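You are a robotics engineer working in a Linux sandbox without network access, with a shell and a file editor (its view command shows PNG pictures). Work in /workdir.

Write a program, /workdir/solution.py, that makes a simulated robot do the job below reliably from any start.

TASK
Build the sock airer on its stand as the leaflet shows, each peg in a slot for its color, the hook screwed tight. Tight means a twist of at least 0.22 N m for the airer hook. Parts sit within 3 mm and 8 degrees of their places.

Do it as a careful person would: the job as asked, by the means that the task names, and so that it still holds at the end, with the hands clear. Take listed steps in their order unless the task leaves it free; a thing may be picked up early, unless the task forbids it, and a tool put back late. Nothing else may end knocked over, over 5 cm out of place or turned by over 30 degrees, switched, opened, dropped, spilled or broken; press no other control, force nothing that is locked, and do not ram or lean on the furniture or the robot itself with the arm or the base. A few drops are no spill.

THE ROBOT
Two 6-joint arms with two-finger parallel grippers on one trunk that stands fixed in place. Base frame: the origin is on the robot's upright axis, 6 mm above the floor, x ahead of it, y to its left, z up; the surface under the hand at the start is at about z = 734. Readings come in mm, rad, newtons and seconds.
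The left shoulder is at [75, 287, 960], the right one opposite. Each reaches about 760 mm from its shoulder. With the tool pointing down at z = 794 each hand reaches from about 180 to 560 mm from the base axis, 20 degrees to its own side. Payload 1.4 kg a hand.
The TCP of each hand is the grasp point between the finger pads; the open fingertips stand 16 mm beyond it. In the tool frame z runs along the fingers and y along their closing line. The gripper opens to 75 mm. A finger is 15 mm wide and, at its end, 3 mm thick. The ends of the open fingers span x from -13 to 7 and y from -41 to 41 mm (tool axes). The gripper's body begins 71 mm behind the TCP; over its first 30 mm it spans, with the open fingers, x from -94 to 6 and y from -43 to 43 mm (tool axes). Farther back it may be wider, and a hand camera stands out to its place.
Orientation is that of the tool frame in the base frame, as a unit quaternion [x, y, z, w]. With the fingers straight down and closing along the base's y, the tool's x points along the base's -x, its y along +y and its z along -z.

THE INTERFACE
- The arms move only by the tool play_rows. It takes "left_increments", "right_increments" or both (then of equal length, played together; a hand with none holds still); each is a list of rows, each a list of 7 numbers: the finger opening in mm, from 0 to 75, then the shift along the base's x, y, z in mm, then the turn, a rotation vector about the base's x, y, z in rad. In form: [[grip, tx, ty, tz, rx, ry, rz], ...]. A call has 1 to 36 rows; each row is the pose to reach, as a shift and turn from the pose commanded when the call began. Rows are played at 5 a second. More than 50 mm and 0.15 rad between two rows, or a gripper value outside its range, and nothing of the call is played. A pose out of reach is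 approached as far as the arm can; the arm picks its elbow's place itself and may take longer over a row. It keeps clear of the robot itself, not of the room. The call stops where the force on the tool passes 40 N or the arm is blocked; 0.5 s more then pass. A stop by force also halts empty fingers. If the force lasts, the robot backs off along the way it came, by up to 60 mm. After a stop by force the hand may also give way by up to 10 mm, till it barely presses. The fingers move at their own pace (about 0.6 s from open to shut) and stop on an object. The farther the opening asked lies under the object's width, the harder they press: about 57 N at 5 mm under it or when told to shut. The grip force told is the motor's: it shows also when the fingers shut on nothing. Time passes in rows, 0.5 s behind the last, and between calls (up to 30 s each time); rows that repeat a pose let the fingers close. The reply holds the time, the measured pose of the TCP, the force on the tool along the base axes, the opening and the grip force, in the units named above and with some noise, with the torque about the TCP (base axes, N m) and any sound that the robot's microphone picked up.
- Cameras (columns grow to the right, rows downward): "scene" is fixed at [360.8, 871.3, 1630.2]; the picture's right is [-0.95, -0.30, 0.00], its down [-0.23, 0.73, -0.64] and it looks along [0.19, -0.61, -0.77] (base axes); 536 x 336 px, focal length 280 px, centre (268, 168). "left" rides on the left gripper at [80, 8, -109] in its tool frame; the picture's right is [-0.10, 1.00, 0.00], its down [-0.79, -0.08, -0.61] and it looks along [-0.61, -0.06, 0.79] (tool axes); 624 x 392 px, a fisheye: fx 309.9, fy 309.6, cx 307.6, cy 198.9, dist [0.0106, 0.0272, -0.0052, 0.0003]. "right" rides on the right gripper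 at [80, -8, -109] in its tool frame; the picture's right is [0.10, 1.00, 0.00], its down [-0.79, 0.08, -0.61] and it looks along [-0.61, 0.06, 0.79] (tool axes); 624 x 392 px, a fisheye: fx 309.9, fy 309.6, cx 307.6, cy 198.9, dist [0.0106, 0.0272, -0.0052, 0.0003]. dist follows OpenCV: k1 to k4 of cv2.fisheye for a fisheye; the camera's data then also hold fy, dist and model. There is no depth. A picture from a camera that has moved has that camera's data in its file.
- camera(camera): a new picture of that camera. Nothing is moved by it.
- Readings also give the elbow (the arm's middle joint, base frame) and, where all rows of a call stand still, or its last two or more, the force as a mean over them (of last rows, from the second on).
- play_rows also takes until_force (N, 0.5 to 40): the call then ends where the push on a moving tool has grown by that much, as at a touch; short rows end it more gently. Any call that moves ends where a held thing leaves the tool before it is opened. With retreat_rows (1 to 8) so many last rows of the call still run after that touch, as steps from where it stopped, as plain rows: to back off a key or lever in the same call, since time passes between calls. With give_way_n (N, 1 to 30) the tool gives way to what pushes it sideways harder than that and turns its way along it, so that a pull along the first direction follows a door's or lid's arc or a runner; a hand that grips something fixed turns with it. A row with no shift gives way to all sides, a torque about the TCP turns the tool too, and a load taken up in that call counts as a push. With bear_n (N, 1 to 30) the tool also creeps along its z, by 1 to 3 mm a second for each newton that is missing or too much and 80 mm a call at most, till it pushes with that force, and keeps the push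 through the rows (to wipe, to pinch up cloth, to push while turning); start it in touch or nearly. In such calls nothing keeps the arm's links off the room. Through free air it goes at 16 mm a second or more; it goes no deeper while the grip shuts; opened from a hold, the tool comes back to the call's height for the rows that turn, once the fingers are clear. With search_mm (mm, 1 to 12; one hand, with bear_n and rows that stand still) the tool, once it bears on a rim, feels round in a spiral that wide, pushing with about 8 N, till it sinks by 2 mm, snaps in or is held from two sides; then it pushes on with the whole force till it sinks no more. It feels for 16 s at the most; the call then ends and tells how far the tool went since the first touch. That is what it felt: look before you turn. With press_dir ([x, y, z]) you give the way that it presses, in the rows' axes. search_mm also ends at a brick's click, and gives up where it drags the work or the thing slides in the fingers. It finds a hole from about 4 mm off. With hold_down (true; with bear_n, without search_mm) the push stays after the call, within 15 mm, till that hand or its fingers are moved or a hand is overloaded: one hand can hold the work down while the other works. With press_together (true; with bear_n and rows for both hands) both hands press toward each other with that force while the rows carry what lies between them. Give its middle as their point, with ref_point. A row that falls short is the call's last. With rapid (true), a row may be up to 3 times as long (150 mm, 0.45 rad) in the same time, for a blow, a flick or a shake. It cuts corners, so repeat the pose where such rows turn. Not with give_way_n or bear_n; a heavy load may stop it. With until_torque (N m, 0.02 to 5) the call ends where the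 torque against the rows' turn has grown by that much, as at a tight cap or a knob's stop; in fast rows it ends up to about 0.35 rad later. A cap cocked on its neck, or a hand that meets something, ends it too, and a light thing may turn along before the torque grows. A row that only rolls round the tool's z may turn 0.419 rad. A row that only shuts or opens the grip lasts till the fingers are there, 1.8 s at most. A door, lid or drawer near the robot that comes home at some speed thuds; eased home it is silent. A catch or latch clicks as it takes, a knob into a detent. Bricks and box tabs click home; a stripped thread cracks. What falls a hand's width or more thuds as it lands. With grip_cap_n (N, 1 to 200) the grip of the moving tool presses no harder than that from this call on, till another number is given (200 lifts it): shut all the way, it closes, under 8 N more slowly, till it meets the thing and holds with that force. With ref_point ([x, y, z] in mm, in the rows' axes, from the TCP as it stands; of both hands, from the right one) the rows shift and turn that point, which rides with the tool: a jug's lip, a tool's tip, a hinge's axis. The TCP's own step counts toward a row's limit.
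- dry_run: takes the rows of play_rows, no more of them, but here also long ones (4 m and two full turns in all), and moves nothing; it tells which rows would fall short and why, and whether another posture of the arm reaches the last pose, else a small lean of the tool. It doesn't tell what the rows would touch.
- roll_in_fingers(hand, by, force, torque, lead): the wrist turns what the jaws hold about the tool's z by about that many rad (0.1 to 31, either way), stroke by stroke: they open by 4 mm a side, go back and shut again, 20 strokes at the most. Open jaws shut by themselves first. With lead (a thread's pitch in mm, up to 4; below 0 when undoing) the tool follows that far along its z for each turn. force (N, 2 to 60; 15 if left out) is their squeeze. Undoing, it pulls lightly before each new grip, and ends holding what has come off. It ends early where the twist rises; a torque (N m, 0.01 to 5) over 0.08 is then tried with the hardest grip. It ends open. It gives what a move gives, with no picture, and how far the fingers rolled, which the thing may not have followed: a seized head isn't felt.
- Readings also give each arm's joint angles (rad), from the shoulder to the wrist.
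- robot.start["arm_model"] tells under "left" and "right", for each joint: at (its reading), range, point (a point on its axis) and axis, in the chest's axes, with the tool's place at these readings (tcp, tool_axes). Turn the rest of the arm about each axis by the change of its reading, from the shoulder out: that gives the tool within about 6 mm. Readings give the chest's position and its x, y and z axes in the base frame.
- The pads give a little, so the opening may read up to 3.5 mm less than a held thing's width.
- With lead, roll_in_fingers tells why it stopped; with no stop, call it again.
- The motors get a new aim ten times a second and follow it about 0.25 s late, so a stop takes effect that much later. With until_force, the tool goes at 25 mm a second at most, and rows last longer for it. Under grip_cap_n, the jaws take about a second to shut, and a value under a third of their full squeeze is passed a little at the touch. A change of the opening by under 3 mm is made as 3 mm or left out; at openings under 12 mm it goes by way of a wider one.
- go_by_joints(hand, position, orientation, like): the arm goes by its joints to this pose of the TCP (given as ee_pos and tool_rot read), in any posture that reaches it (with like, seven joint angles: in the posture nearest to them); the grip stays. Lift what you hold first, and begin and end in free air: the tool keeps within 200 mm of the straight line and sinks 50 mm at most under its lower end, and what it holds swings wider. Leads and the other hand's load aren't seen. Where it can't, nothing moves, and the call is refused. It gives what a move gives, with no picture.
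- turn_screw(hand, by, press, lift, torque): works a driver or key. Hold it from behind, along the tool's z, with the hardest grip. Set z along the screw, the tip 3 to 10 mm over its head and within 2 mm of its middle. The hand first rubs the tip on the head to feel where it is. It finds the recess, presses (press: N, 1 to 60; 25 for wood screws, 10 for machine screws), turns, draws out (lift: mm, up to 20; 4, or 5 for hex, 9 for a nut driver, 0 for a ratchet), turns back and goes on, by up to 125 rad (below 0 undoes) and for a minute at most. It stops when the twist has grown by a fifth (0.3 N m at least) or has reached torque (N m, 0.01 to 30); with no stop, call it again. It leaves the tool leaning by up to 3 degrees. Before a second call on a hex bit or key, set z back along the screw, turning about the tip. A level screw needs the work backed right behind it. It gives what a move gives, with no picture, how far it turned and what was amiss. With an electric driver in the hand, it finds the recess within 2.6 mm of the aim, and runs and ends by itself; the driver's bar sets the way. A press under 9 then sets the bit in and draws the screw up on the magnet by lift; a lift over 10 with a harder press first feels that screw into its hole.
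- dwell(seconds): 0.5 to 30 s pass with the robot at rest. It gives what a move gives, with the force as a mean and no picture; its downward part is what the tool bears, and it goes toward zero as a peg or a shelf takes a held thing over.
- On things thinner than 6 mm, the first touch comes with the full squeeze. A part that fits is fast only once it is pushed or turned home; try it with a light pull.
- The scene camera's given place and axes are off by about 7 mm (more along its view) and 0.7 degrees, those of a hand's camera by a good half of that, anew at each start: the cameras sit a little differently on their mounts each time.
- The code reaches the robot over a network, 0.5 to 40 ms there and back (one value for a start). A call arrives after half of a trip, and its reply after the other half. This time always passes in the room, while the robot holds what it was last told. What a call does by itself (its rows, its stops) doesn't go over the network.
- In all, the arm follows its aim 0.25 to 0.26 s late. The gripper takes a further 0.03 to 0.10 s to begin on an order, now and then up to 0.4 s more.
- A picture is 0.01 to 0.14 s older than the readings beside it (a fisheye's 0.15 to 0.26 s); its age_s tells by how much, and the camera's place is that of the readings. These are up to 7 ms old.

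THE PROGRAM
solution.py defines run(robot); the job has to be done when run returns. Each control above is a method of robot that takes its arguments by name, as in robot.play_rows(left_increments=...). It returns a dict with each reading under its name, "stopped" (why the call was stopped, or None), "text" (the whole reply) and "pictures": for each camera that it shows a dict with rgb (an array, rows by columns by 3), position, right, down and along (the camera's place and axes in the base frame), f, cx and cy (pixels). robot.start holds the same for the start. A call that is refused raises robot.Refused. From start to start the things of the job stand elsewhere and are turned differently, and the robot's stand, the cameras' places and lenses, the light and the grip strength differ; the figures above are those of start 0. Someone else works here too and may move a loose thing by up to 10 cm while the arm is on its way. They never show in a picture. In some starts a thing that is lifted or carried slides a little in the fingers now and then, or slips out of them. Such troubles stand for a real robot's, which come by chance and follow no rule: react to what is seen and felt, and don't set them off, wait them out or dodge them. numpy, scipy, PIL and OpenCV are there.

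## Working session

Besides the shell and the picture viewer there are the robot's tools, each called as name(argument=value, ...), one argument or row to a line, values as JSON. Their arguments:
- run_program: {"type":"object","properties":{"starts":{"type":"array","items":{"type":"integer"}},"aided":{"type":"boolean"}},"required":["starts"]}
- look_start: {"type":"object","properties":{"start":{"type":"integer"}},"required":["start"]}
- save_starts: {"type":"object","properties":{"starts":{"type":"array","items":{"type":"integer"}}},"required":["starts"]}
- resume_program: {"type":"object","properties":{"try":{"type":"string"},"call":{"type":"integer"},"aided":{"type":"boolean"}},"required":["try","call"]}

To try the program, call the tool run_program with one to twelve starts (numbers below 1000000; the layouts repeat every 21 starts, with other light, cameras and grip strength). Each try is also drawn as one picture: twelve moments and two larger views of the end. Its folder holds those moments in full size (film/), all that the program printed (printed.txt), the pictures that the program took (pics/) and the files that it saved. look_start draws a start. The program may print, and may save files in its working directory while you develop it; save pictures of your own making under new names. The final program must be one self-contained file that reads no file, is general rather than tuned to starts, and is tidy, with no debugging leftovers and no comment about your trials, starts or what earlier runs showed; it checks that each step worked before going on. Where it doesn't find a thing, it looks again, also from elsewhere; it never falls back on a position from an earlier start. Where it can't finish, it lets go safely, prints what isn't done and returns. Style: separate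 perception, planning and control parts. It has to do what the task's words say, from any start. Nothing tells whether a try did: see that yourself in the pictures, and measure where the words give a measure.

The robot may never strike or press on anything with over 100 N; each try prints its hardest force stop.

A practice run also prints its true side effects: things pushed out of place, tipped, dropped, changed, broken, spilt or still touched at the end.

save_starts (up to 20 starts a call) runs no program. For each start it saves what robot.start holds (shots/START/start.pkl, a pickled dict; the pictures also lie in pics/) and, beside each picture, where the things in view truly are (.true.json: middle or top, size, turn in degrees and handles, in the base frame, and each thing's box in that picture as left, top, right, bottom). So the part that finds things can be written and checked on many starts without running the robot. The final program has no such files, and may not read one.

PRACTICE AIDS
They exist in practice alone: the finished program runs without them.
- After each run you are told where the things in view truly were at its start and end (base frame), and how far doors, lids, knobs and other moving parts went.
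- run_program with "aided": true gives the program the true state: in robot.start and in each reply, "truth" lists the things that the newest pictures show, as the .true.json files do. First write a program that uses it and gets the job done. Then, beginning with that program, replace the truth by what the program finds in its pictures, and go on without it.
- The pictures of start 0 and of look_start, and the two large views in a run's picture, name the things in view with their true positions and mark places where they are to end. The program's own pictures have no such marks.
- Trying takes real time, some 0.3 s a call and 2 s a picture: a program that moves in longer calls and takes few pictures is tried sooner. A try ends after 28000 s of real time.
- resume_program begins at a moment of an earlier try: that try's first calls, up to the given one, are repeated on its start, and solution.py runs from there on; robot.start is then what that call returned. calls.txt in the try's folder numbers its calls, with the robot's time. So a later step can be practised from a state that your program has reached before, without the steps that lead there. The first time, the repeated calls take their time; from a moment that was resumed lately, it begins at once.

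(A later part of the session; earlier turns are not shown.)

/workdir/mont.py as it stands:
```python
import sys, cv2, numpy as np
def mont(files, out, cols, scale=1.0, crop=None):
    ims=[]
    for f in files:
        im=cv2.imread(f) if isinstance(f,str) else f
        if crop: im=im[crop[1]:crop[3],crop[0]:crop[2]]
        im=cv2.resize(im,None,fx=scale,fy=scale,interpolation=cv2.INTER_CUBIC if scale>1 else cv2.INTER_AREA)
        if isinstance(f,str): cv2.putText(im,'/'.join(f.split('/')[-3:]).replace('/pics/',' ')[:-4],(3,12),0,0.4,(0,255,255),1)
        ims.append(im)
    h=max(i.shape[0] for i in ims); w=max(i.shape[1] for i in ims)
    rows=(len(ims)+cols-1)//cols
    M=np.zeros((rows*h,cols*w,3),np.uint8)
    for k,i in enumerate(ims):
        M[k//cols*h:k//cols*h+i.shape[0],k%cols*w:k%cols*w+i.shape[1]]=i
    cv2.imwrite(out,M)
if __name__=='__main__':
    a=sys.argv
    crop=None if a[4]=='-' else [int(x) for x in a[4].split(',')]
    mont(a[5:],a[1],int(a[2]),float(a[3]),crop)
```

View /workdir/v/a.png

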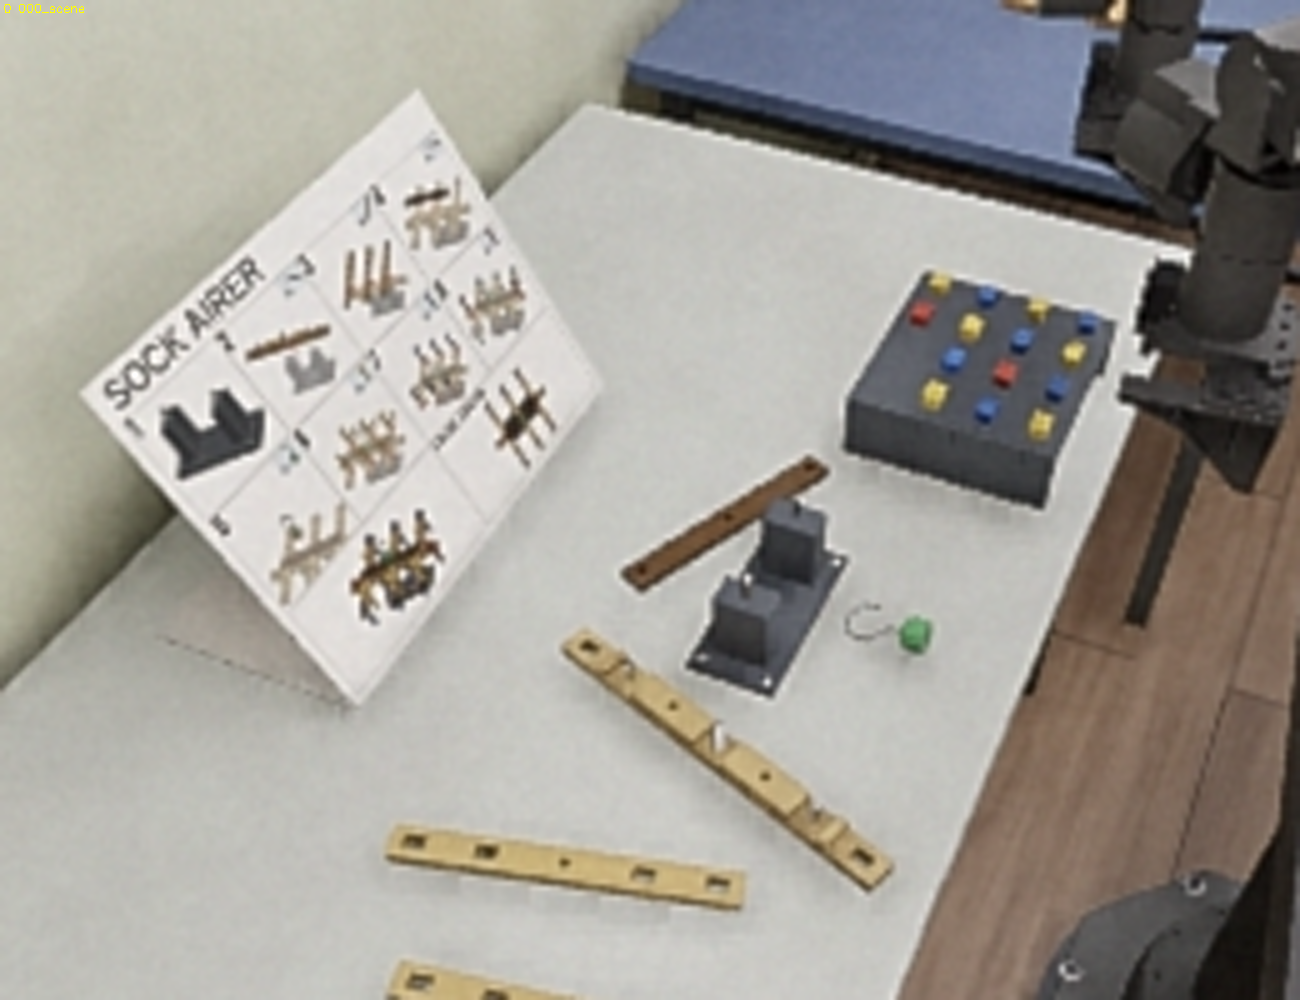

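View /workdir/v/b.png

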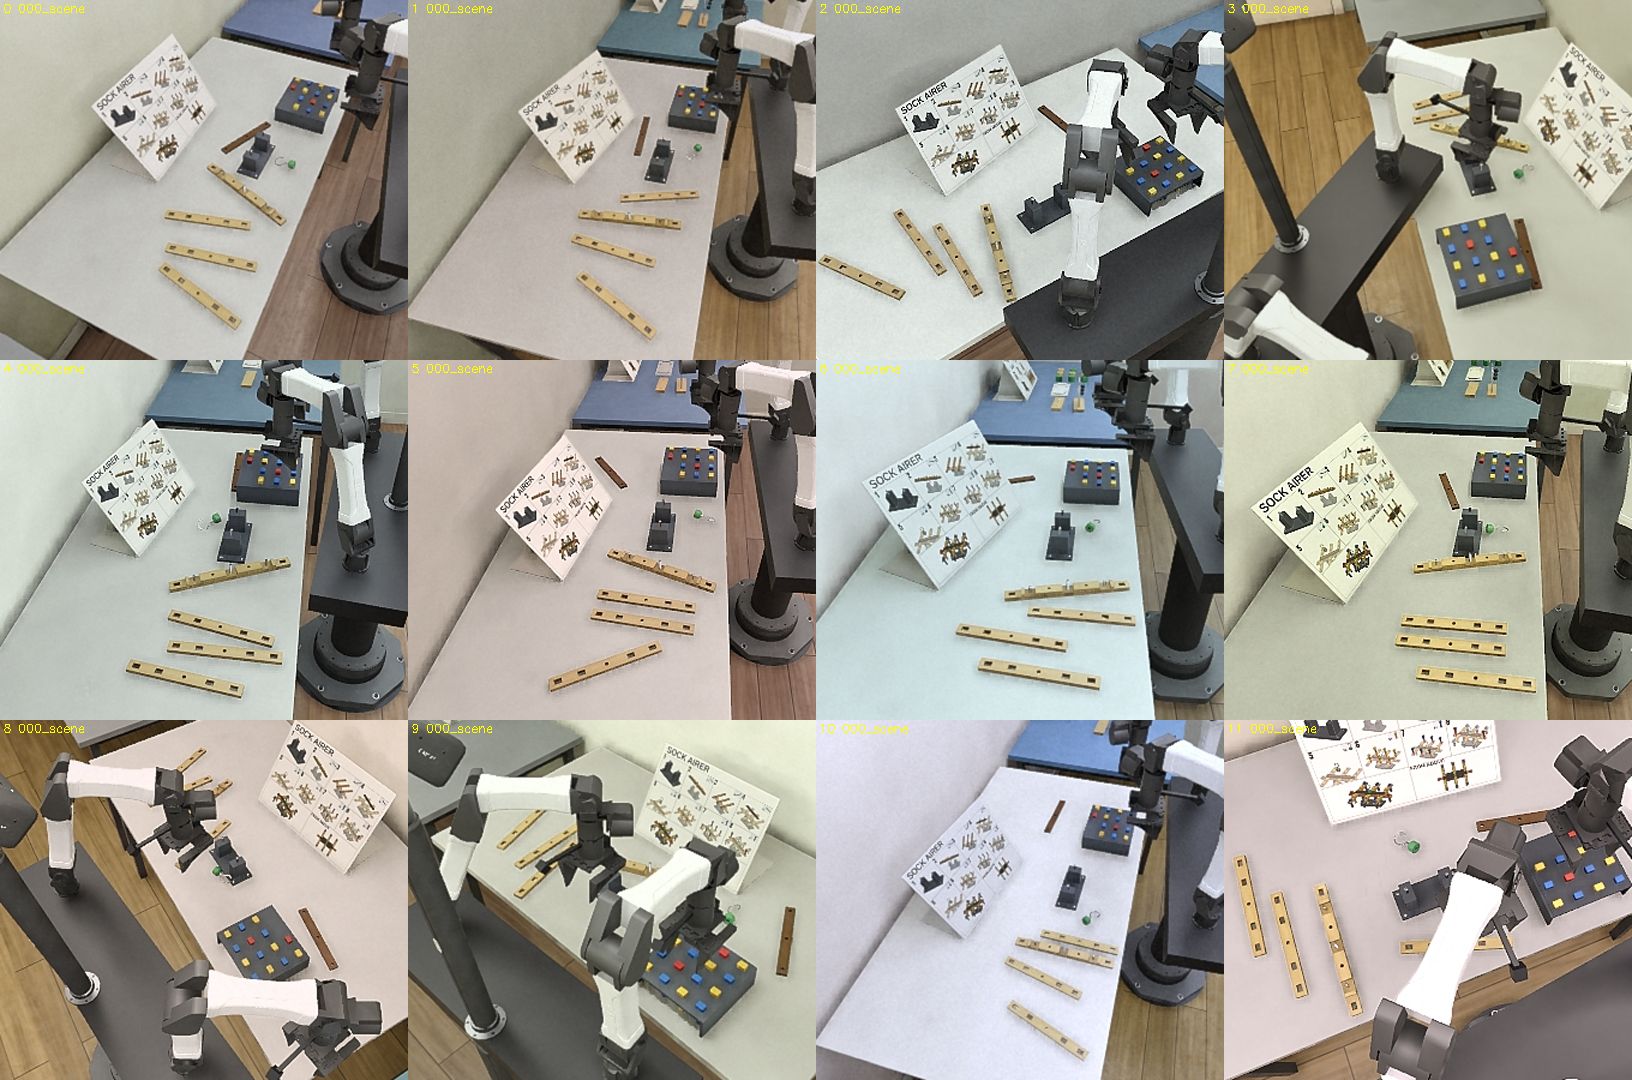

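save_starts(
  starts=[20,21,22,23,24,25,26,27,28,29,30,31,32,33,34,35,36,37,38,39],
)

```text
shots/20: start.pkl, pics/000_scene.true.json, pics/000_right.true.json, pics/000_left.true.json
shots/21: start.pkl, pics/000_scene.true.json, pics/000_right.true.json, pics/000_left.true.json
shots/22: start.pkl, pics/000_scene.true.json, pics/000_right.true.json, pics/000_left.true.json
shots/23: start.pkl, pics/000_scene.true.json, pics/000_right.true.json, pics/000_left.true.json
shots/24: start.pkl, pics/000_scene.true.json, pics/000_right.true.json, pics/000_left.true.json
shots/25: start.pkl, pics/000_scene.true.json, pics/000_right.true.json, pics/000_left.true.json
shots/26: start.pkl, pics/000_scene.true.json, pics/000_right.true.json, pics/000_left.true.json
shots/27: start.pkl, pics/000_scene.true.json, pics/000_right.true.json, pics/000_left.true.json
shots/28: start.pkl, pics/000_scene.true.json, pics/000_right.true.json, pics/000_left.true.json
shots/29: start.pkl, pics/000_scene.true.json, pics/000_right.true.json, pics/000_left.true.json
shots/30: start.pkl, pics/000_scene.true.json, pics/000_right.true.json, pics/000_left.true.json
shots/31: start.pkl, pics/000_scene.true.json, pics/000_right.true.json, pics/000_left.true.json
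shots/32: start.pkl, pics/000_scene.true.json, pics/000_right.true.json, pics/000_left.true.json
shots/33: start.pkl, pics/000_scene.true.json, pics/000_right.true.json, pics/000_left.true.json
shots/34: start.pkl, pics/000_scene.true.json, pics/000_right.true.json, pics/000_left.true.json
shots/35: start.pkl, pics/000_scene.true.json, pics/000_right.true.json, pics/000_left.true.json
shots/36: start.pkl, pics/000_scene.true.json, pics/000_right.true.json, pics/000_left.true.json
shots/37: start.pkl, pics/000_scene.true.json, pics/000_right.true.json, pics/000_left.true.json
shots/38: start.pkl, pics/000_scene.true.json, pics/000_right.true.json, pics/000_left.true.json
shots/39: start.pkl, pics/000_scene.true.json, pics/000_right.true.json, pics/000_left.true.json
```

```bash
cd /workdir; python3 mont.py v/b.png 3 1 - $(for i in $(seq 12 23); do echo shots/$i/pics/000_scene.png; done)
python3 - <<'E'
import pickle,numpy as np
for s in range(40):
    d=pickle.load(open(f'shots/{s}/start.pkl','rb'))
    p=d['pictures']['scene']
    l=d['pictures']['left']
    print(s,d['left_ee_pos'],d['right_ee_pos'],p['position'],p['along'].round(2),p['f'],p['rgb'].shape,l['f'],l['cx'],l['rgb'].shape,d['chest position'],list(d['pictures']))
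E
```

```text
0 [255.5, 94.4, 1015.2] [333.3, -216.4, 992.1] [ 360.8  871.3 1630.2] [ 0.19 -0.61 -0.77] 279.5 (336, 536, 3) 309.9 307.6 (392, 624, 3) [-0.1, -0.0, 960.0] ['scene', 'right', 'left']
1 [271.5, 38.5, 989.7] [227.3, -499.4, 988.3] [ 404.7  889.9 1623.1] [ 0.08 -0.64 -0.76] 274.0 (336, 536, 3) 309.9 307.6 (392, 624, 3) [-0.0, -0.2, 960.0] ['scene', 'right', 'left']
2 [262.3, 73.8, 1023.9] [286.7, -171.2, 991.4] [-451.9  654.  1958.7] [ 0.57 -0.36 -0.74] 461.6 (336, 536, 3) 309.9 307.6 (392, 624, 3) [0.1, 0.1, 960.0] ['scene', 'right', 'left']
3 [270.0, 367.2, 1001.0] [396.5, -302.0, 883.5] [ 727.3 -533.4 2038.5] [-0.29  0.6  -0.75] 461.6 (336, 536, 3) 309.9 307.6 (392, 624, 3) [-0.0, 0.0, 960.0] ['scene', 'right', 'left']
4 [269.9, 48.3, 1002.3] [281.2, -180.5, 1025.0] [ 112.7 1239.5 1764.6] [ 0.18 -0.72 -0.67] 398.0 (336, 536, 3) 309.9 307.6 (392, 624, 3) [-0.1, 0.0, 960.0] ['scene', 'right', 'left']
5 [267.6, 59.1, 1001.1] [328.7, -218.1, 1000.8] [ 405.4 1091.  1631.8] [ 0.08 -0.71 -0.7 ] 311.2 (336, 536, 3) 309.9 307.6 (392, 624, 3) [0.0, 0.1, 960.2] ['scene', 'right', 'left']
6 [257.2, 96.3, 1002.9] [294.8, -150.0, 1003.1] [ 474.6 1122.7 1463.5] [-0.01 -0.81 -0.59] 343.3 (336, 536, 3) 309.9 307.6 (392, 624, 3) [-0.0, 0.1, 960.1] ['scene', 'right', 'left']
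7 [261.1, 81.2, 996.5] [241.1, -487.0, 995.3] [ 296.2  941.5 1503.9] [ 0.16 -0.72 -0.68] 298.3 (336, 536, 3) 309.9 307.6 (392, 624, 3) [-0.1, -0.1, 959.8] ['scene', 'right', 'left']
8 [313.1, 117.0, 988.2] [250.5, -478.6, 989.2] [ -12.2 -634.4 2053.9] [ 0.33  0.43 -0.84] 416.7 (336, 536, 3) 309.9 307.6 (392, 624, 3) [0.1, -0.1, 959.9] ['scene', 'right', 'left']
9 [272.2, 12.7, 1005.5] [278.9, -279.7, 1004.4] [-280.7 -696.8 1908.1] [ 0.52  0.45 -0.72] 461.6 (336, 536, 3) 309.9 307.6 (392, 624, 3) [0.0, 0.1, 960.0] ['scene', 'right', 'left']
10 [248.4, 115.4, 1025.1] [288.9, -168.5, 994.1] [ 366.5  922.  1697.3] [ 0.11 -0.59 -0.8 ] 282.3 (336, 536, 3) 309.9 307.6 (392, 624, 3) [0.1, 0.1, 960.2] ['scene', 'right', 'left']
11 [272.6, -0.3, 993.7] [312.1, -241.3, 992.2] [ 102.   140.8 1854.7] [ 0.28 -0.16 -0.95] 415.3 (336, 536, 3) 309.9 307.6 (392, 624, 3) [0.0, -0.0, 960.1] ['scene', 'right', 'left']
12 [266.4, 66.6, 988.3] [317.1, -234.7, 1025.7] [  171.1 -1154.1  2055. ] [ 0.18  0.69 -0.7 ] 461.6 (336, 536, 3) 309.9 307.6 (392, 624, 3) [-0.1, 0.0, 959.9] ['scene', 'right', 'left']
13 [270.6, 43.0, 1009.7] [214.9, -504.6, 1025.9] [ 373.2  877.3 1970. ] [ 0.11 -0.58 -0.81] 385.7 (336, 536, 3) 309.9 307.6 (392, 624, 3) [-0.0, 0.0, 960.1] ['scene', 'right', 'left']
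14 [270.9, 37.3, 1003.5] [204.0, -519.0, 1002.9] [ 225.8 -575.  1789.4] [ 0.27  0.43 -0.86] 365.9 (336, 536, 3) 309.9 307.6 (392, 624, 3) [-0.1, -0.0, 960.0] ['scene', 'right', 'left']
15 [272.3, 13.7, 1001.4] [277.0, -322.5, 1000.2] [-470.9 -938.7 2020.3] [ 0.53  0.53 -0.66] 461.6 (336, 536, 3) 309.9 307.6 (392, 624, 3) [0.1, 0.1, 960.1] ['scene', 'right', 'left']
16 [270.6, 43.0, 1002.3] [313.3, -240.3, 1026.1] [ 302.6 -707.7 1402.3] [ 0.17  0.77 -0.62] 370.9 (336, 536, 3) 309.9 307.6 (392, 624, 3) [0.1, 0.1, 960.1] ['scene', 'right', 'left']
17 [298.9, 151.1, 996.5] [309.1, -127.2, 995.9] [  80.   994.2 1532.4] [ 0.27 -0.66 -0.7 ] 346.8 (336, 536, 3) 309.9 307.6 (392, 624, 3) [0.1, -0.1, 959.9] ['scene', 'right', 'left']
18 [308.3, 127.4, 1003.3] [302.6, -148.0, 1005.2] [ 172.3 -678.6 1420.3] [ 0.31  0.7  -0.64] 434.4 (336, 536, 3) 309.9 307.6 (392, 624, 3) [0.0, -0.0, 960.1] ['scene', 'right', 'left']
19 [272.1, 12.3, 1003.2] [288.6, -269.8, 1002.4] [ 277.3  914.3 1431.6] [ 0.22 -0.77 -0.6 ] 313.7 (336, 536, 3) 309.9 307.6 (392, 624, 3) [-0.2, -0.0, 960.0] ['scene', 'right', 'left']
20 [272.4, 16.9, 1006.7] [325.8, -223.0, 1005.6] [-791.7 1400.3 2318.3] [ 0.51 -0.58 -0.63] 461.6 (336, 536, 3) 309.9 307.6 (392, 624, 3) [-0.1, -0.3, 960.0] ['scene', 'right', 'left']
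21 [258.8, 92.9, 1028.3] [329.0, -222.8, 992.1] [ 372.8  812.6 1686.2] [ 0.18 -0.55 -0.81] 275.1 (336, 536, 3) 309.9 307.6 (392, 624, 3) [0.1, -0.1, 960.2] ['scene', 'right', 'left']
22 [269.5, 53.1, 989.7] [280.9, -180.4, 1011.3] [ -77.1 -659.4 1072.6] [ 0.59  0.77 -0.25] 454.1 (336, 536, 3) 309.9 307.6 (392, 624, 3) [-0.0, -0.1, 959.8] ['scene', 'right', 'left']
23 [253.4, 98.2, 1016.8] [241.1, -126.1, 1033.6] [  89.5 -988.8 1607.2] [ 0.31  0.75 -0.59] 461.6 (336, 536, 3) 309.9 307.6 (392, 624, 3) [0.0, -0.0, 959.9] ['scene', 'right', 'left']
24 [266.0, 292.1, 1001.2] [273.9, -0.8, 999.7] [ 675.6 -306.2 1928.3] [-0.31  0.52 -0.79] 461.6 (336, 536, 3) 309.9 307.6 (392, 624, 3) [-0.1, -0.0, 960.1] ['scene', 'right', 'left']
25 [261.0, 84.7, 1001.7] [268.8, -198.1, 1033.9] [ 172.8 1002.4 1504.4] [ 0.25 -0.7  -0.67] 293.2 (336, 536, 3) 309.9 307.6 (392, 624, 3) [-0.0, 0.0, 959.9] ['scene', 'right', 'left']
26 [311.2, 119.8, 1001.0] [279.5, -182.6, 1024.0] [ 209.2 1165.6 1474. ] [ 0.25 -0.76 -0.6 ] 371.8 (336, 536, 3) 309.9 307.6 (392, 624, 3) [0.1, -0.0, 960.0] ['scene', 'right', 'left']
27 [262.5, 79.5, 1003.0] [285.6, -167.0, 1025.5] [ 436.4 1120.3 1467.1] [ 0.02 -0.8  -0.59] 341.7 (336, 536, 3) 309.9 307.6 (392, 624, 3) [-0.0, -0.1, 960.0] ['scene', 'right', 'left']
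28 [311.7, 116.6, 996.9] [240.6, -486.8, 1022.5] [  53.4 -532.1 1694.5] [ 0.31  0.48 -0.82] 316.8 (336, 536, 3) 309.9 307.6 (392, 624, 3) [0.1, 0.1, 960.1] ['scene', 'right', 'left']
29 [263.1, 77.2, 987.7] [296.5, -154.8, 987.6] [ 211.6  981.6 1497.6] [ 0.27 -0.71 -0.65] 328.3 (336, 536, 3) 309.9 307.6 (392, 624, 3) [0.0, 0.0, 959.9] ['scene', 'right', 'left']
30 [276.3, 9.0, 1005.2] [316.8, -236.2, 1004.4] [ -646.3 -1521.9  2234.2] [ 0.5   0.64 -0.59] 461.6 (336, 536, 3) 309.9 307.6 (392, 624, 3) [0.1, -0.1, 959.9] ['scene', 'right', 'left']
31 [256.1, 85.0, 994.6] [286.0, -171.8, 1019.9] [ 241.5 1075.6 1489.7] [ 0.22 -0.73 -0.65] 309.2 (336, 536, 3) 309.9 307.6 (392, 624, 3) [0.1, -0.0, 960.3] ['scene', 'right', 'left']
32 [271.4, 40.5, 992.9] [311.1, -242.9, 992.3] [ -342.9 -1072.5  2011.2] [ 0.43  0.6  -0.67] 461.6 (336, 536, 3) 309.9 307.6 (392, 624, 3) [0.2, 0.1, 960.0] ['scene', 'right', 'left']
33 [268.4, 56.6, 988.4] [336.6, -206.4, 987.8] [  86.4  910.1 1470.8] [ 0.42 -0.66 -0.62] 344.9 (336, 536, 3) 309.9 307.6 (392, 624, 3) [0.1, 0.0, 960.1] ['scene', 'right', 'left']
34 [272.3, 30.9, 986.9] [218.0, -509.5, 986.0] [ 355.6  871.6 1419. ] [ 0.19 -0.76 -0.62] 308.1 (336, 536, 3) 309.9 307.6 (392, 624, 3) [-0.1, 0.2, 959.9] ['scene', 'right', 'left']
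35 [273.3, 17.4, 1003.9] [293.8, -263.1, 1002.7] [ 319.1  849.9 1616.8] [ 0.26 -0.62 -0.74] 303.1 (336, 536, 3) 309.9 307.6 (392, 624, 3) [-0.1, 0.0, 959.9] ['scene', 'right', 'left']
36 [272.1, -6.0, 1000.8] [250.6, -303.6, 1000.2] [ 454.7  750.4 1627.7] [ 0.05 -0.63 -0.77] 285.2 (336, 536, 3) 309.9 307.6 (392, 624, 3) [-0.1, -0.2, 960.0] ['scene', 'right', 'left']
37 [271.1, 39.8, 1001.8] [214.2, -513.4, 1002.3] [ 102.  -448.8 1800.2] [ 0.4   0.36 -0.85] 461.6 (336, 536, 3) 309.9 307.6 (392, 624, 3) [0.0, -0.0, 960.0] ['scene', 'right', 'left']
38 [308.6, 126.3, 996.8] [306.5, -139.8, 998.5] [-277.4 1486.5 1983.8] [ 0.36 -0.68 -0.64] 461.6 (336, 536, 3) 309.9 307.6 (392, 624, 3) [0.1, -0.1, 959.9] ['scene', 'right', 'left']
39 [265.6, 58.7, 1003.6] [298.8, -147.7, 1003.3] [ 278.4 -619.6 1537.6] [ 0.18  0.68 -0.71] 348.4 (336, 536, 3) 309.9 307.6 (392, 624, 3) [0.1, 0.1, 960.0] ['scene', 'right', 'left']
```

View /workdir/v/b.png

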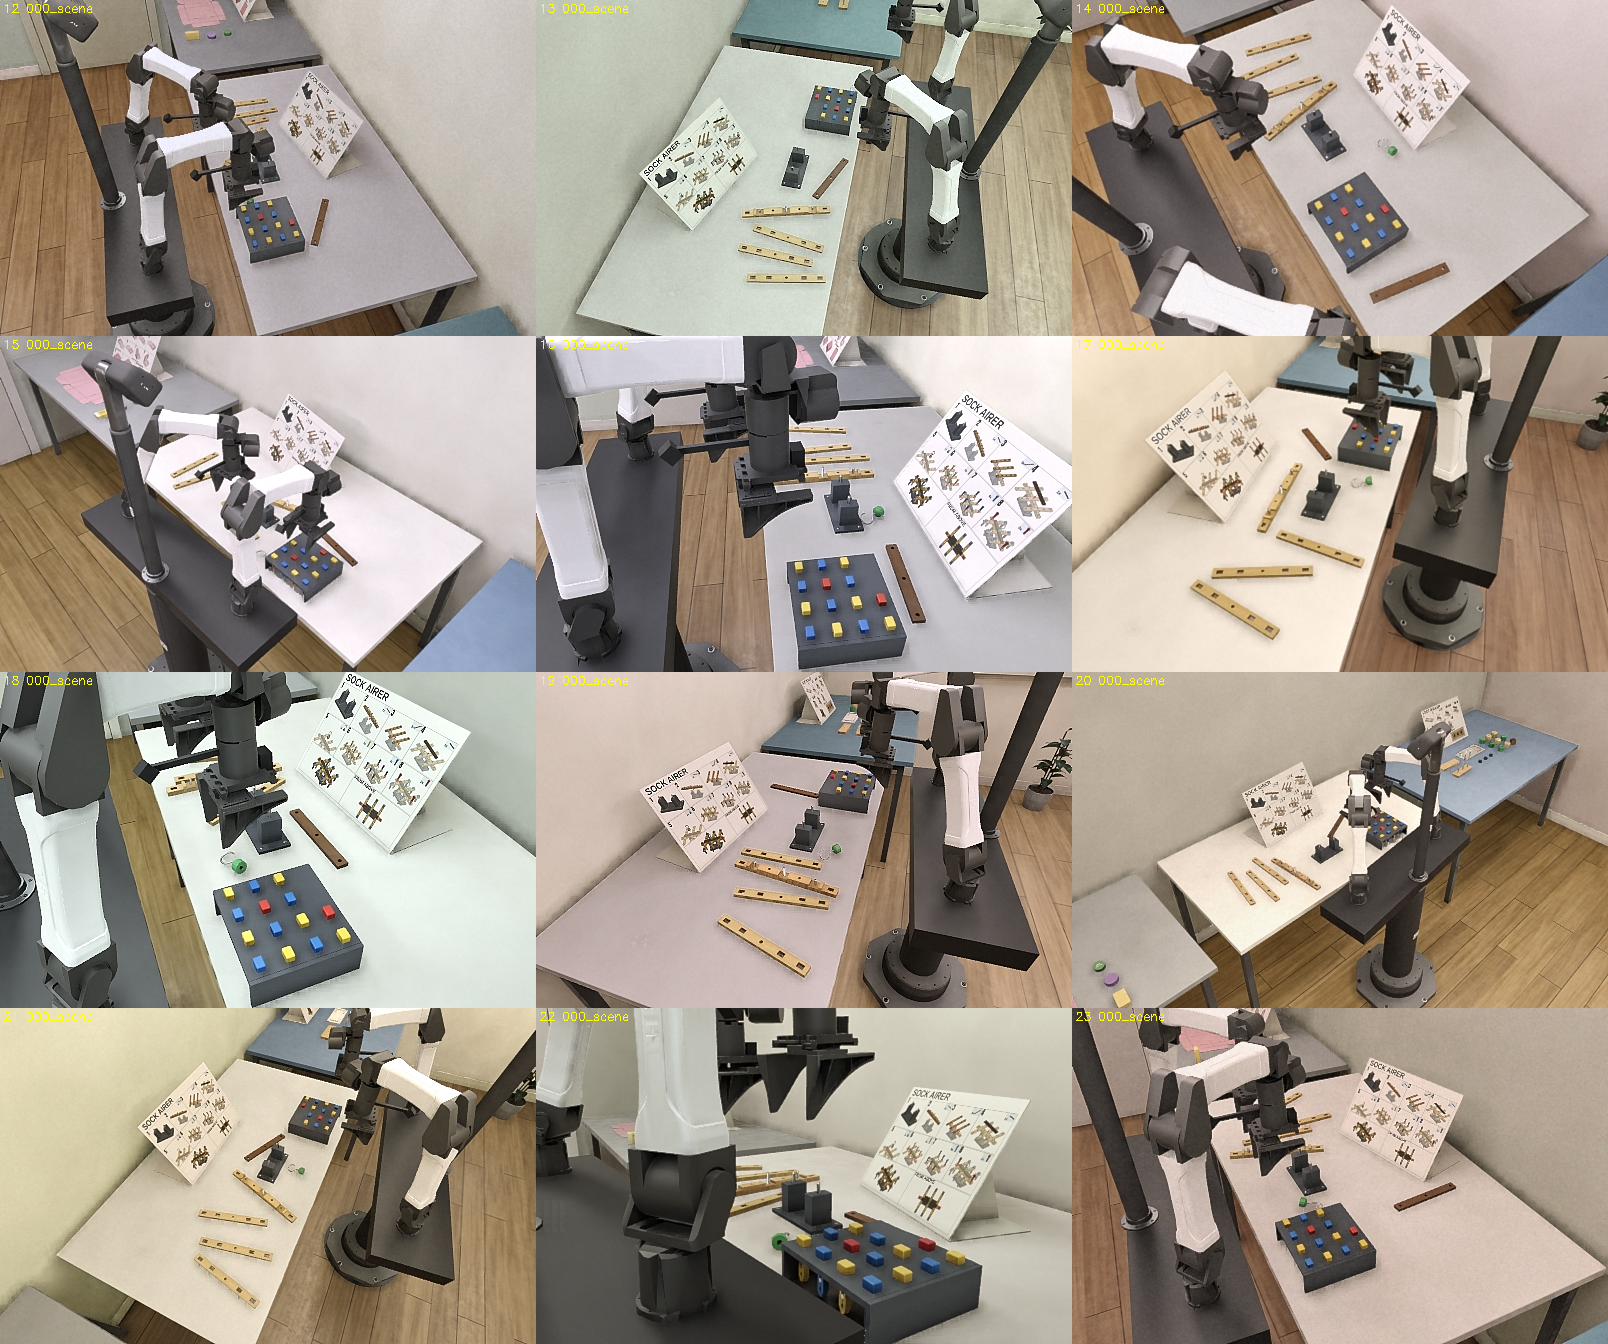

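```bash
cd /workdir; cat > lib0.py <<'E'
import numpy as np, pickle, math
from scipy.spatial.transform import Rotation as Rot
def rv(v): return Rot.from_rotvec(v).as_matrix()
def torv(R): return Rot.from_matrix(R).as_rotvec()
DOWN=np.diag([-1.,1,-1])
def Rz(a): return rv([0,0,a])
def Ry(a): return rv([0,a,0])
def Rx(a): return rv([a,0,0])
class Arm:
    def __init__(s,start,side):
        m=start['arm_model'][side]
        s.idx=[0,1,3,4,5,6]
        s.q0=np.array(m['at'])[s.idx]; s.rng=np.array(m['range'])[s.idx]
        s.pt=np.array(m['point'])[s.idx]+start['chest position']
        s.ax=np.array(m['axis'])[s.idx]; s.ax/=np.linalg.norm(s.ax,axis=1)[:,None]
        s.p0=np.array(m['tcp'])+start['chest position']
        s.R0=Rot.from_matrix(np.array(m['tool_axes']).T).as_matrix()
    def fk(s,q,jac=False):
        R=np.eye(3);t=np.zeros(3);P=[];A=[]
        for i in range(6):
            P.append(R@s.pt[i]+t);A.append(R@s.ax[i])
            Ri=rv(s.ax[i]*(q[i]-s.q0[i]))
            t=R@(s.pt[i]-Ri@s.pt[i])+t;R=R@Ri
        p=R@s.p0+t;Rt=R@s.R0
        if not jac: return p,Rt
        P=np.array(P);A=np.array(A)
        return p,Rt,np.vstack([np.cross(A,p-P).T,A.T]),P
    def ik(s,p,R,q=None,n=60):
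        q=s.q0.copy() if q is None else np.array(q,float)
        W=np.array([1,1,1,200,200,200.])
        for k in range(n):
            pp,RR,J,_=s.fk(q,True)
            e=np.r_[p-pp,torv(R@RR.T)]*W
            if np.linalg.norm(e)<.05: break
            J=J*W[:,None]
            d=np.linalg.solve(J.T@J+25*np.eye(6),J.T@e)
            d*=min(1,.4/np.abs(d).max())
            q=np.clip(q+d,s.rng[:,0],s.rng[:,1])
        return q,np.linalg.norm(e)
def ray(pic,uv):
    uv=np.atleast_2d(np.array(uv,float))
    x=(uv[:,0]-pic['cx'])/pic['f'];y=(uv[:,1]-pic['cy'])/pic.get('fy',pic['f'])
    if 'dist' in pic:
        k=pic['dist'];r=np.hypot(x,y)+1e-12;t=r.copy()
        for _ in range(8):
            t2=t*t
            t-=(t*(1+t2*(k[0]+t2*(k[1]+t2*(k[2]+t2*k[3]))))-r)/(1+t2*(3*k[0]+t2*(5*k[1]+t2*(7*k[2]+9*t2*k[3]))))
        d=np.c_[x/r*np.sin(t),y/r*np.sin(t),np.cos(t)]
    else: d=np.c_[x,y,np.ones_like(x)]
    return d@np.array([pic['right'],pic['down'],pic['along']])
def onz(pic,uv,z):
    d=ray(pic,uv);c=np.array(pic['position'])
    return c+d*((z-c[2])/d[:,2])[:,None]
def proj(pic,P):
    d=(np.atleast_2d(P)-pic['position'])@np.array([pic['right'],pic['down'],pic['along']]).T
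    if 'dist' in pic:
        k=pic['dist'];r=np.hypot(d[:,0],d[:,1])+1e-12;t=np.arctan2(r,d[:,2]);t2=t*t
        s=t*(1+t2*(k[0]+t2*(k[1]+t2*(k[2]+t2*k[3]))))/r
    else: s=1/d[:,2]
    return np.c_[pic['cx']+pic['f']*s*d[:,0],pic['cy']+pic.get('fy',pic['f'])*s*d[:,1]]
class Bot:
    def __init__(s,robot):
        s.r=robot;s.last=robot.start;s.arm={h:Arm(robot.start,h) for h in('left','right')}
        s.cmd={h:s.pose(h) for h in s.arm};s.grip={h:75. for h in s.arm};s.log=[]
    def pose(s,h): return np.array(s.last[h+'_ee_pos']),Rot.from_quat(s.last[h+'_tool_rot']).as_matrix()
    def keep(s,r,what):
        s.last={**s.last,**r};s.log.append((what,{h:(c[0].copy(),c[1].copy()) for h,c in s.cmd.items()},r));return r
    def move(s,h,p=None,R=None,g=None,step=35,hold=0,**kw):
        p0,R0=s.cmd[h];p=p0 if p is None else np.array(p,float);R=R0 if R is None else R
        if g is not None: s.grip[h]=g
        d=p-p0;w=torv(R@R0.T)
        n=max(1,int(math.ceil(max(np.linalg.norm(d)/step,np.linalg.norm(w)/.13))))
        rows=[[float(s.grip[h]),*map(float,d*(k+1)/n),*map(float,w*(k+1)/n)] for k in range(n)]
        rows+=[rows[-1]]*hold
        r=s.r.play_rows(**{h+'_increments':rows},**kw)
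        s.cmd[h]=(p,R);s.keep(r,('move',h))
        pp,RR=s.pose(h)
        print(h,'cmd',p.round(1),'err',(pp-p).round(1),np.degrees(torv(RR@R.T)).round(1),'F',r[h+'_ft_force'],'gap',r[h+'_finger_gap'],r['stopped'],list(r.get('pictures',{})))
        return r
    def cam(s,h): return s.keep(s.r.camera(camera=h),('cam',h))
    def save(s): pickle.dump((s.r.start,s.log),open('log.pkl','wb'))
E
python3 - <<'E'
from lib0 import *
d=pickle.load(open('shots/0/start.pkl','rb'))
sc=d['pictures']['scene']
print(onz(sc,[[191,170],[240.6,107],[152,157],[303,157],[274,168],[258,162],[289,142]],734))
A=Arm(d,'left')
print(A.fk(np.zeros(6)))
print(A.fk(np.zeros(6),True)[3])
for pitch in [0,20,40,60,80]:
  print('pitch',pitch)
  for z in [745,800,850,900,1000,1100]:
    ok=[]
    for x in range(100,900,10):
        q,e=A.ik(np.array([x,300,z]),Ry(-np.radians(pitch))@DOWN,[0,1.5,1.5,0,1.57,0])
        if e<.1: ok.append(x)
    print(z,ok[:1],ok[-1:],len(ok))
E
```

```text
[[ 886.06067679  271.09220498  734.        ]
 [ 840.30136847 -176.95071562  734.        ]
 [1079.93260058  257.00281066  734.        ]
 [ 460.81522665   60.0729376   734.        ]
 [ 561.89432628  156.70572256  734.        ]
 [ 636.08277094  145.66234828  734.        ]
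 [ 541.59014068   -9.49961478  734.        ]]
(array([  63.94979014,  133.60902344, 1543.00114739]), array([[ 9.99999982e-01,  1.79376044e-04, -6.04254595e-05],
       [-6.04313089e-05,  3.26043380e-05, -9.99999998e-01],
       [-1.79374073e-04,  9.99999983e-01,  3.26151773e-05]]))
[[  59.9         300.          919.1       ]
 [  79.90096999  299.96536481  960.        ]
 [  79.90858416  300.01413252 1224.02243761]
 [  19.92085629  300.03553116 1469.00303286]
 [ -19.57855978  299.97979236 1542.99717468]
 [  19.90991032  264.66675434 1542.98853782]]
pitch 0
745 [120] [550] 44
800 [100] [540] 45
850 [100] [530] 44
900 [100] [510] 42
1000 [160] [410] 26
1100 [] [] 0
pitch 20
745 [210] [630] 43
800 [150] [630] 49
850 [100] [620] 53
900 [100] [600] 51
1000 [120] [550] 44
1100 [250] [420] 18
pitch 40
745 [290] [710] 43
800 [270] [710] 45
850 [180] [700] 53
900 [150] [690] 55
1000 [100] [650] 56
1100 [150] [570] 43
pitch 60
745 [390] [770] 39
800 [360] [780] 43
850 [340] [780] 45
900 [240] [770] 54
1000 [170] [740] 58
1100 [100] [680] 59
pitch 80
745 [570] [800] 24
800 [540] [810] 28
850 [480] [820] 35
900 [400] [820] 43
1000 [270] [800] 54
1100 [180] [770] 60
```

```bash
cd /workdir; cat > solution.py <<'E'
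import sys; sys.path.insert(0,'/workdir')
from lib0 import *
def run(robot):
    b=Bot(robot)
    P=lambda a,yaw=0: Rz(np.radians(yaw))@Ry(-np.radians(a))@DOWN
    b.move('left',[400,250,1000],P(30))
    b.move('left',[650,150,950],P(70,-10));b.cam('left')
    b.move('left',[760,180,950],P(75,-10));b.cam('left')
    b.move('left',[780,190,860],P(70,-10));b.cam('left')
    b.move('left',[770,80,860],P(70,-15));b.cam('left')
    b.move('left',[760,80,950],P(75,-15));b.cam('left')
    b.move('left',[400,300,1000],P(30))
    b.move('right',[400,-200,1000],P(30))
    b.move('right',[760,-80,950],P(75,10));b.cam('right')
    b.move('right',[760,-80,860],P(70,10));b.cam('right')
    b.move('right',[750,0,860],P(70,15));b.cam('right')
    b.move('right',[400,-200,1000],P(30))
    b.save()
E
```

```text
(no output)
```

run_program(
  starts=[0],
  aided=true,
)

```text
start 0: the program ran to its end; ended at 22 s after 20 calls; force stops 0; side effects: none; picture: runs/004_start0/film.png
truly, at the start (base frame, mm): airer spine middle [574.0, 265.0, 758.0], turned -25.0 degrees; cross bar middle [584.0, 619.0, 740.0], turned -18.0 degrees; cross bar middle [648.0, 400.0, 740.0], turned 9.0 degrees; cross bar middle [593.0, 510.0, 740.0], turned 5.0 degrees; cover strip middle [648.0, 19.0, 739.0], turned -120.0 degrees; red hanging peg middle [539.0, -239.0, 777.0], turned -96.0 degrees; red hanging peg middle [446.0, -176.0, 777.0], turned -96.0 degrees; yellow hanging peg middle [402.0, -117.0, 777.0], turned -96.0 degrees; yellow hanging peg middle [391.0, -224.0, 777.0], turned -96.0 degrees; yellow hanging peg middle [435.0, -282.0, 777.0], turned -96.0 degrees; yellow hanging peg middle [501.0, -127.0, 777.0], turned -96.0 degrees; yellow hanging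 peg middle [490.0, -234.0, 777.0], turned -96.0 degrees; yellow hanging peg middle [533.0, -293.0, 777.0], turned -96.0 degrees; blue hanging peg middle [396.0, -170.0, 777.0], turned -96.0 degrees; blue hanging peg middle [385.0, -277.0, 777.0], turned -96.0 degrees; blue hanging peg middle [451.0, -122.0, 777.0], turned -96.0 degrees
truly, at the end (base frame, mm): airer spine middle [574.0, 265.0, 758.0], turned -25.0 degrees; cross bar middle [584.0, 619.0, 740.0], turned -18.0 degrees; cross bar middle [648.0, 400.0, 740.0], turned 9.0 degrees; cross bar middle [593.0, 510.0, 740.0], turned 5.0 degrees; cover strip middle [648.0, 19.0, 739.0], turned -120.0 degrees; red hanging peg middle [539.0, -239.0, 777.0], turned -96.0 degrees; red hanging peg middle [446.0, -176.0, 777.0], turned -96.0 degrees; yellow hanging peg middle [402.0, -117.0, 777.0], turned -96.0 degrees; yellow hanging peg middle [391.0, -224.0, 777.0], turned -96.0 degrees; yellow hanging peg middle [435.0, -282.0, 777.0], turned -96.0 degrees; yellow hanging peg middle [501.0, -127.0, 777.0], turned -96.0 degrees; yellow hanging peg middle [490.0, -234.0, 777.0], turned -96.0 degrees; yellow hanging peg middle [533.0, -293.0, 777.0], turned -96.0 degrees; blue hanging peg middle [396.0, -170.0, 777.0], turned -96.0 degrees; blue hanging peg middle [385.0, -277.0, 777.0], turned -96.0 degrees; blue hanging peg middle [451.0, -122.0, 777.0], turned -96.0 degrees
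left cmd [ 400.  250. 1000.] err [ 0.7 -0.6 -1.2] [0.  0.6 0.4] F [-0.6, -0.3, -0.6] gap 75.2 None []
left cmd [650. 150. 950.] err [-1.3  0.8  0.4] [-0.3  0.4  0.4] F [-3.8, 1.6, 1.4] gap 75.2 None []
left cmd [760. 180. 950.] err [ 1.5 -1.2  4.3] [-0.3 -0.4  0.4] F [-0.5, -0.3, -0.4] gap 75.2 None []
left cmd [780. 190. 860.] err [ 1.4 -2.8  5.2] [-0.1 -0.4  0.1] F [3.1, -0.7, -0.7] gap 75.2 None []
left cmd [770.  80. 860.] err [ 0.3 -2.   4.7] [-0.3 -0.6 -0.5] F [4.5, -1.3, -1.0] gap 75.2 None []
left cmd [760.  80. 950.] err [ 0.3  2.6 -4.2] [-0.1  0.3  0. ] F [7.7, -2.2, -1.0] gap 75.2 None []
left cmd [ 400.  300. 1000.] err [1.7 0.1 2. ] [ 0.1 -0.4  0.1] F [0.4, -0.2, 0.1] gap 75.2 None []
right cmd [ 400. -200. 1000.] err [-0.8 -0.9 -0.9] [-0.   0.5  0.1] F [2.8, 0.8, 1.6] gap 75.2 None []
right cmd [760. -80. 950.] err [ 0.4 -2.6  7.1] [ 0.2 -0.6 -0.2] F [0.3, -0.3, 0.5] gap 75.2 None []
right cmd [760. -80. 860.] err [0.3 0.2 1.8] [-0.1  0.   0.2] F [-5.4, -2.0, 1.0] gap 75.2 None []
right cmd [750.   0. 860.] err [  0.  -18.4   2.9] [ 0.  -0.4 -0.7] F [-1.7, -1.0, 0.8] gap 75.2 None []
right cmd [ 400. -200. 1000.] err [  1.9 -17.5   0.4] [-0.9 -0.3 -0.6] F [1.5, -0.2, -0.2] gap 75.2 None []
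```

```bash
cd /workdir; ls runs/004_start0 runs/004_start0/pics; cat runs/004_start0/calls.txt | head -8; python3 mont.py v/a.png 3 0.85 - $(ls runs/004_start0/pics/*.png | grep -v 000_)
```

```text
runs/004_start0:
calls.txt
film
film.png
log.pkl
pics
printed.txt
solution.py

runs/004_start0/pics:
000_left.json
000_left.png
000_right.json
000_right.png
000_scene.json
000_scene.png
003_left.json
003_left.png
006_left.json
006_left.png
008_left.json
008_left.png
010_left.json
010_left.png
012_left.json
012_left.png
017_right.json
017_right.png
020_right.json
020_right.png
022_right.json
022_right.png
1 1.9 s play_rows
2 4.0 s play_rows
3 4.0 s camera
4 5.4 s play_rows
5 5.4 s camera
6 6.8 s play_rows
7 6.8 s camera
8 8.2 s play_rows
```

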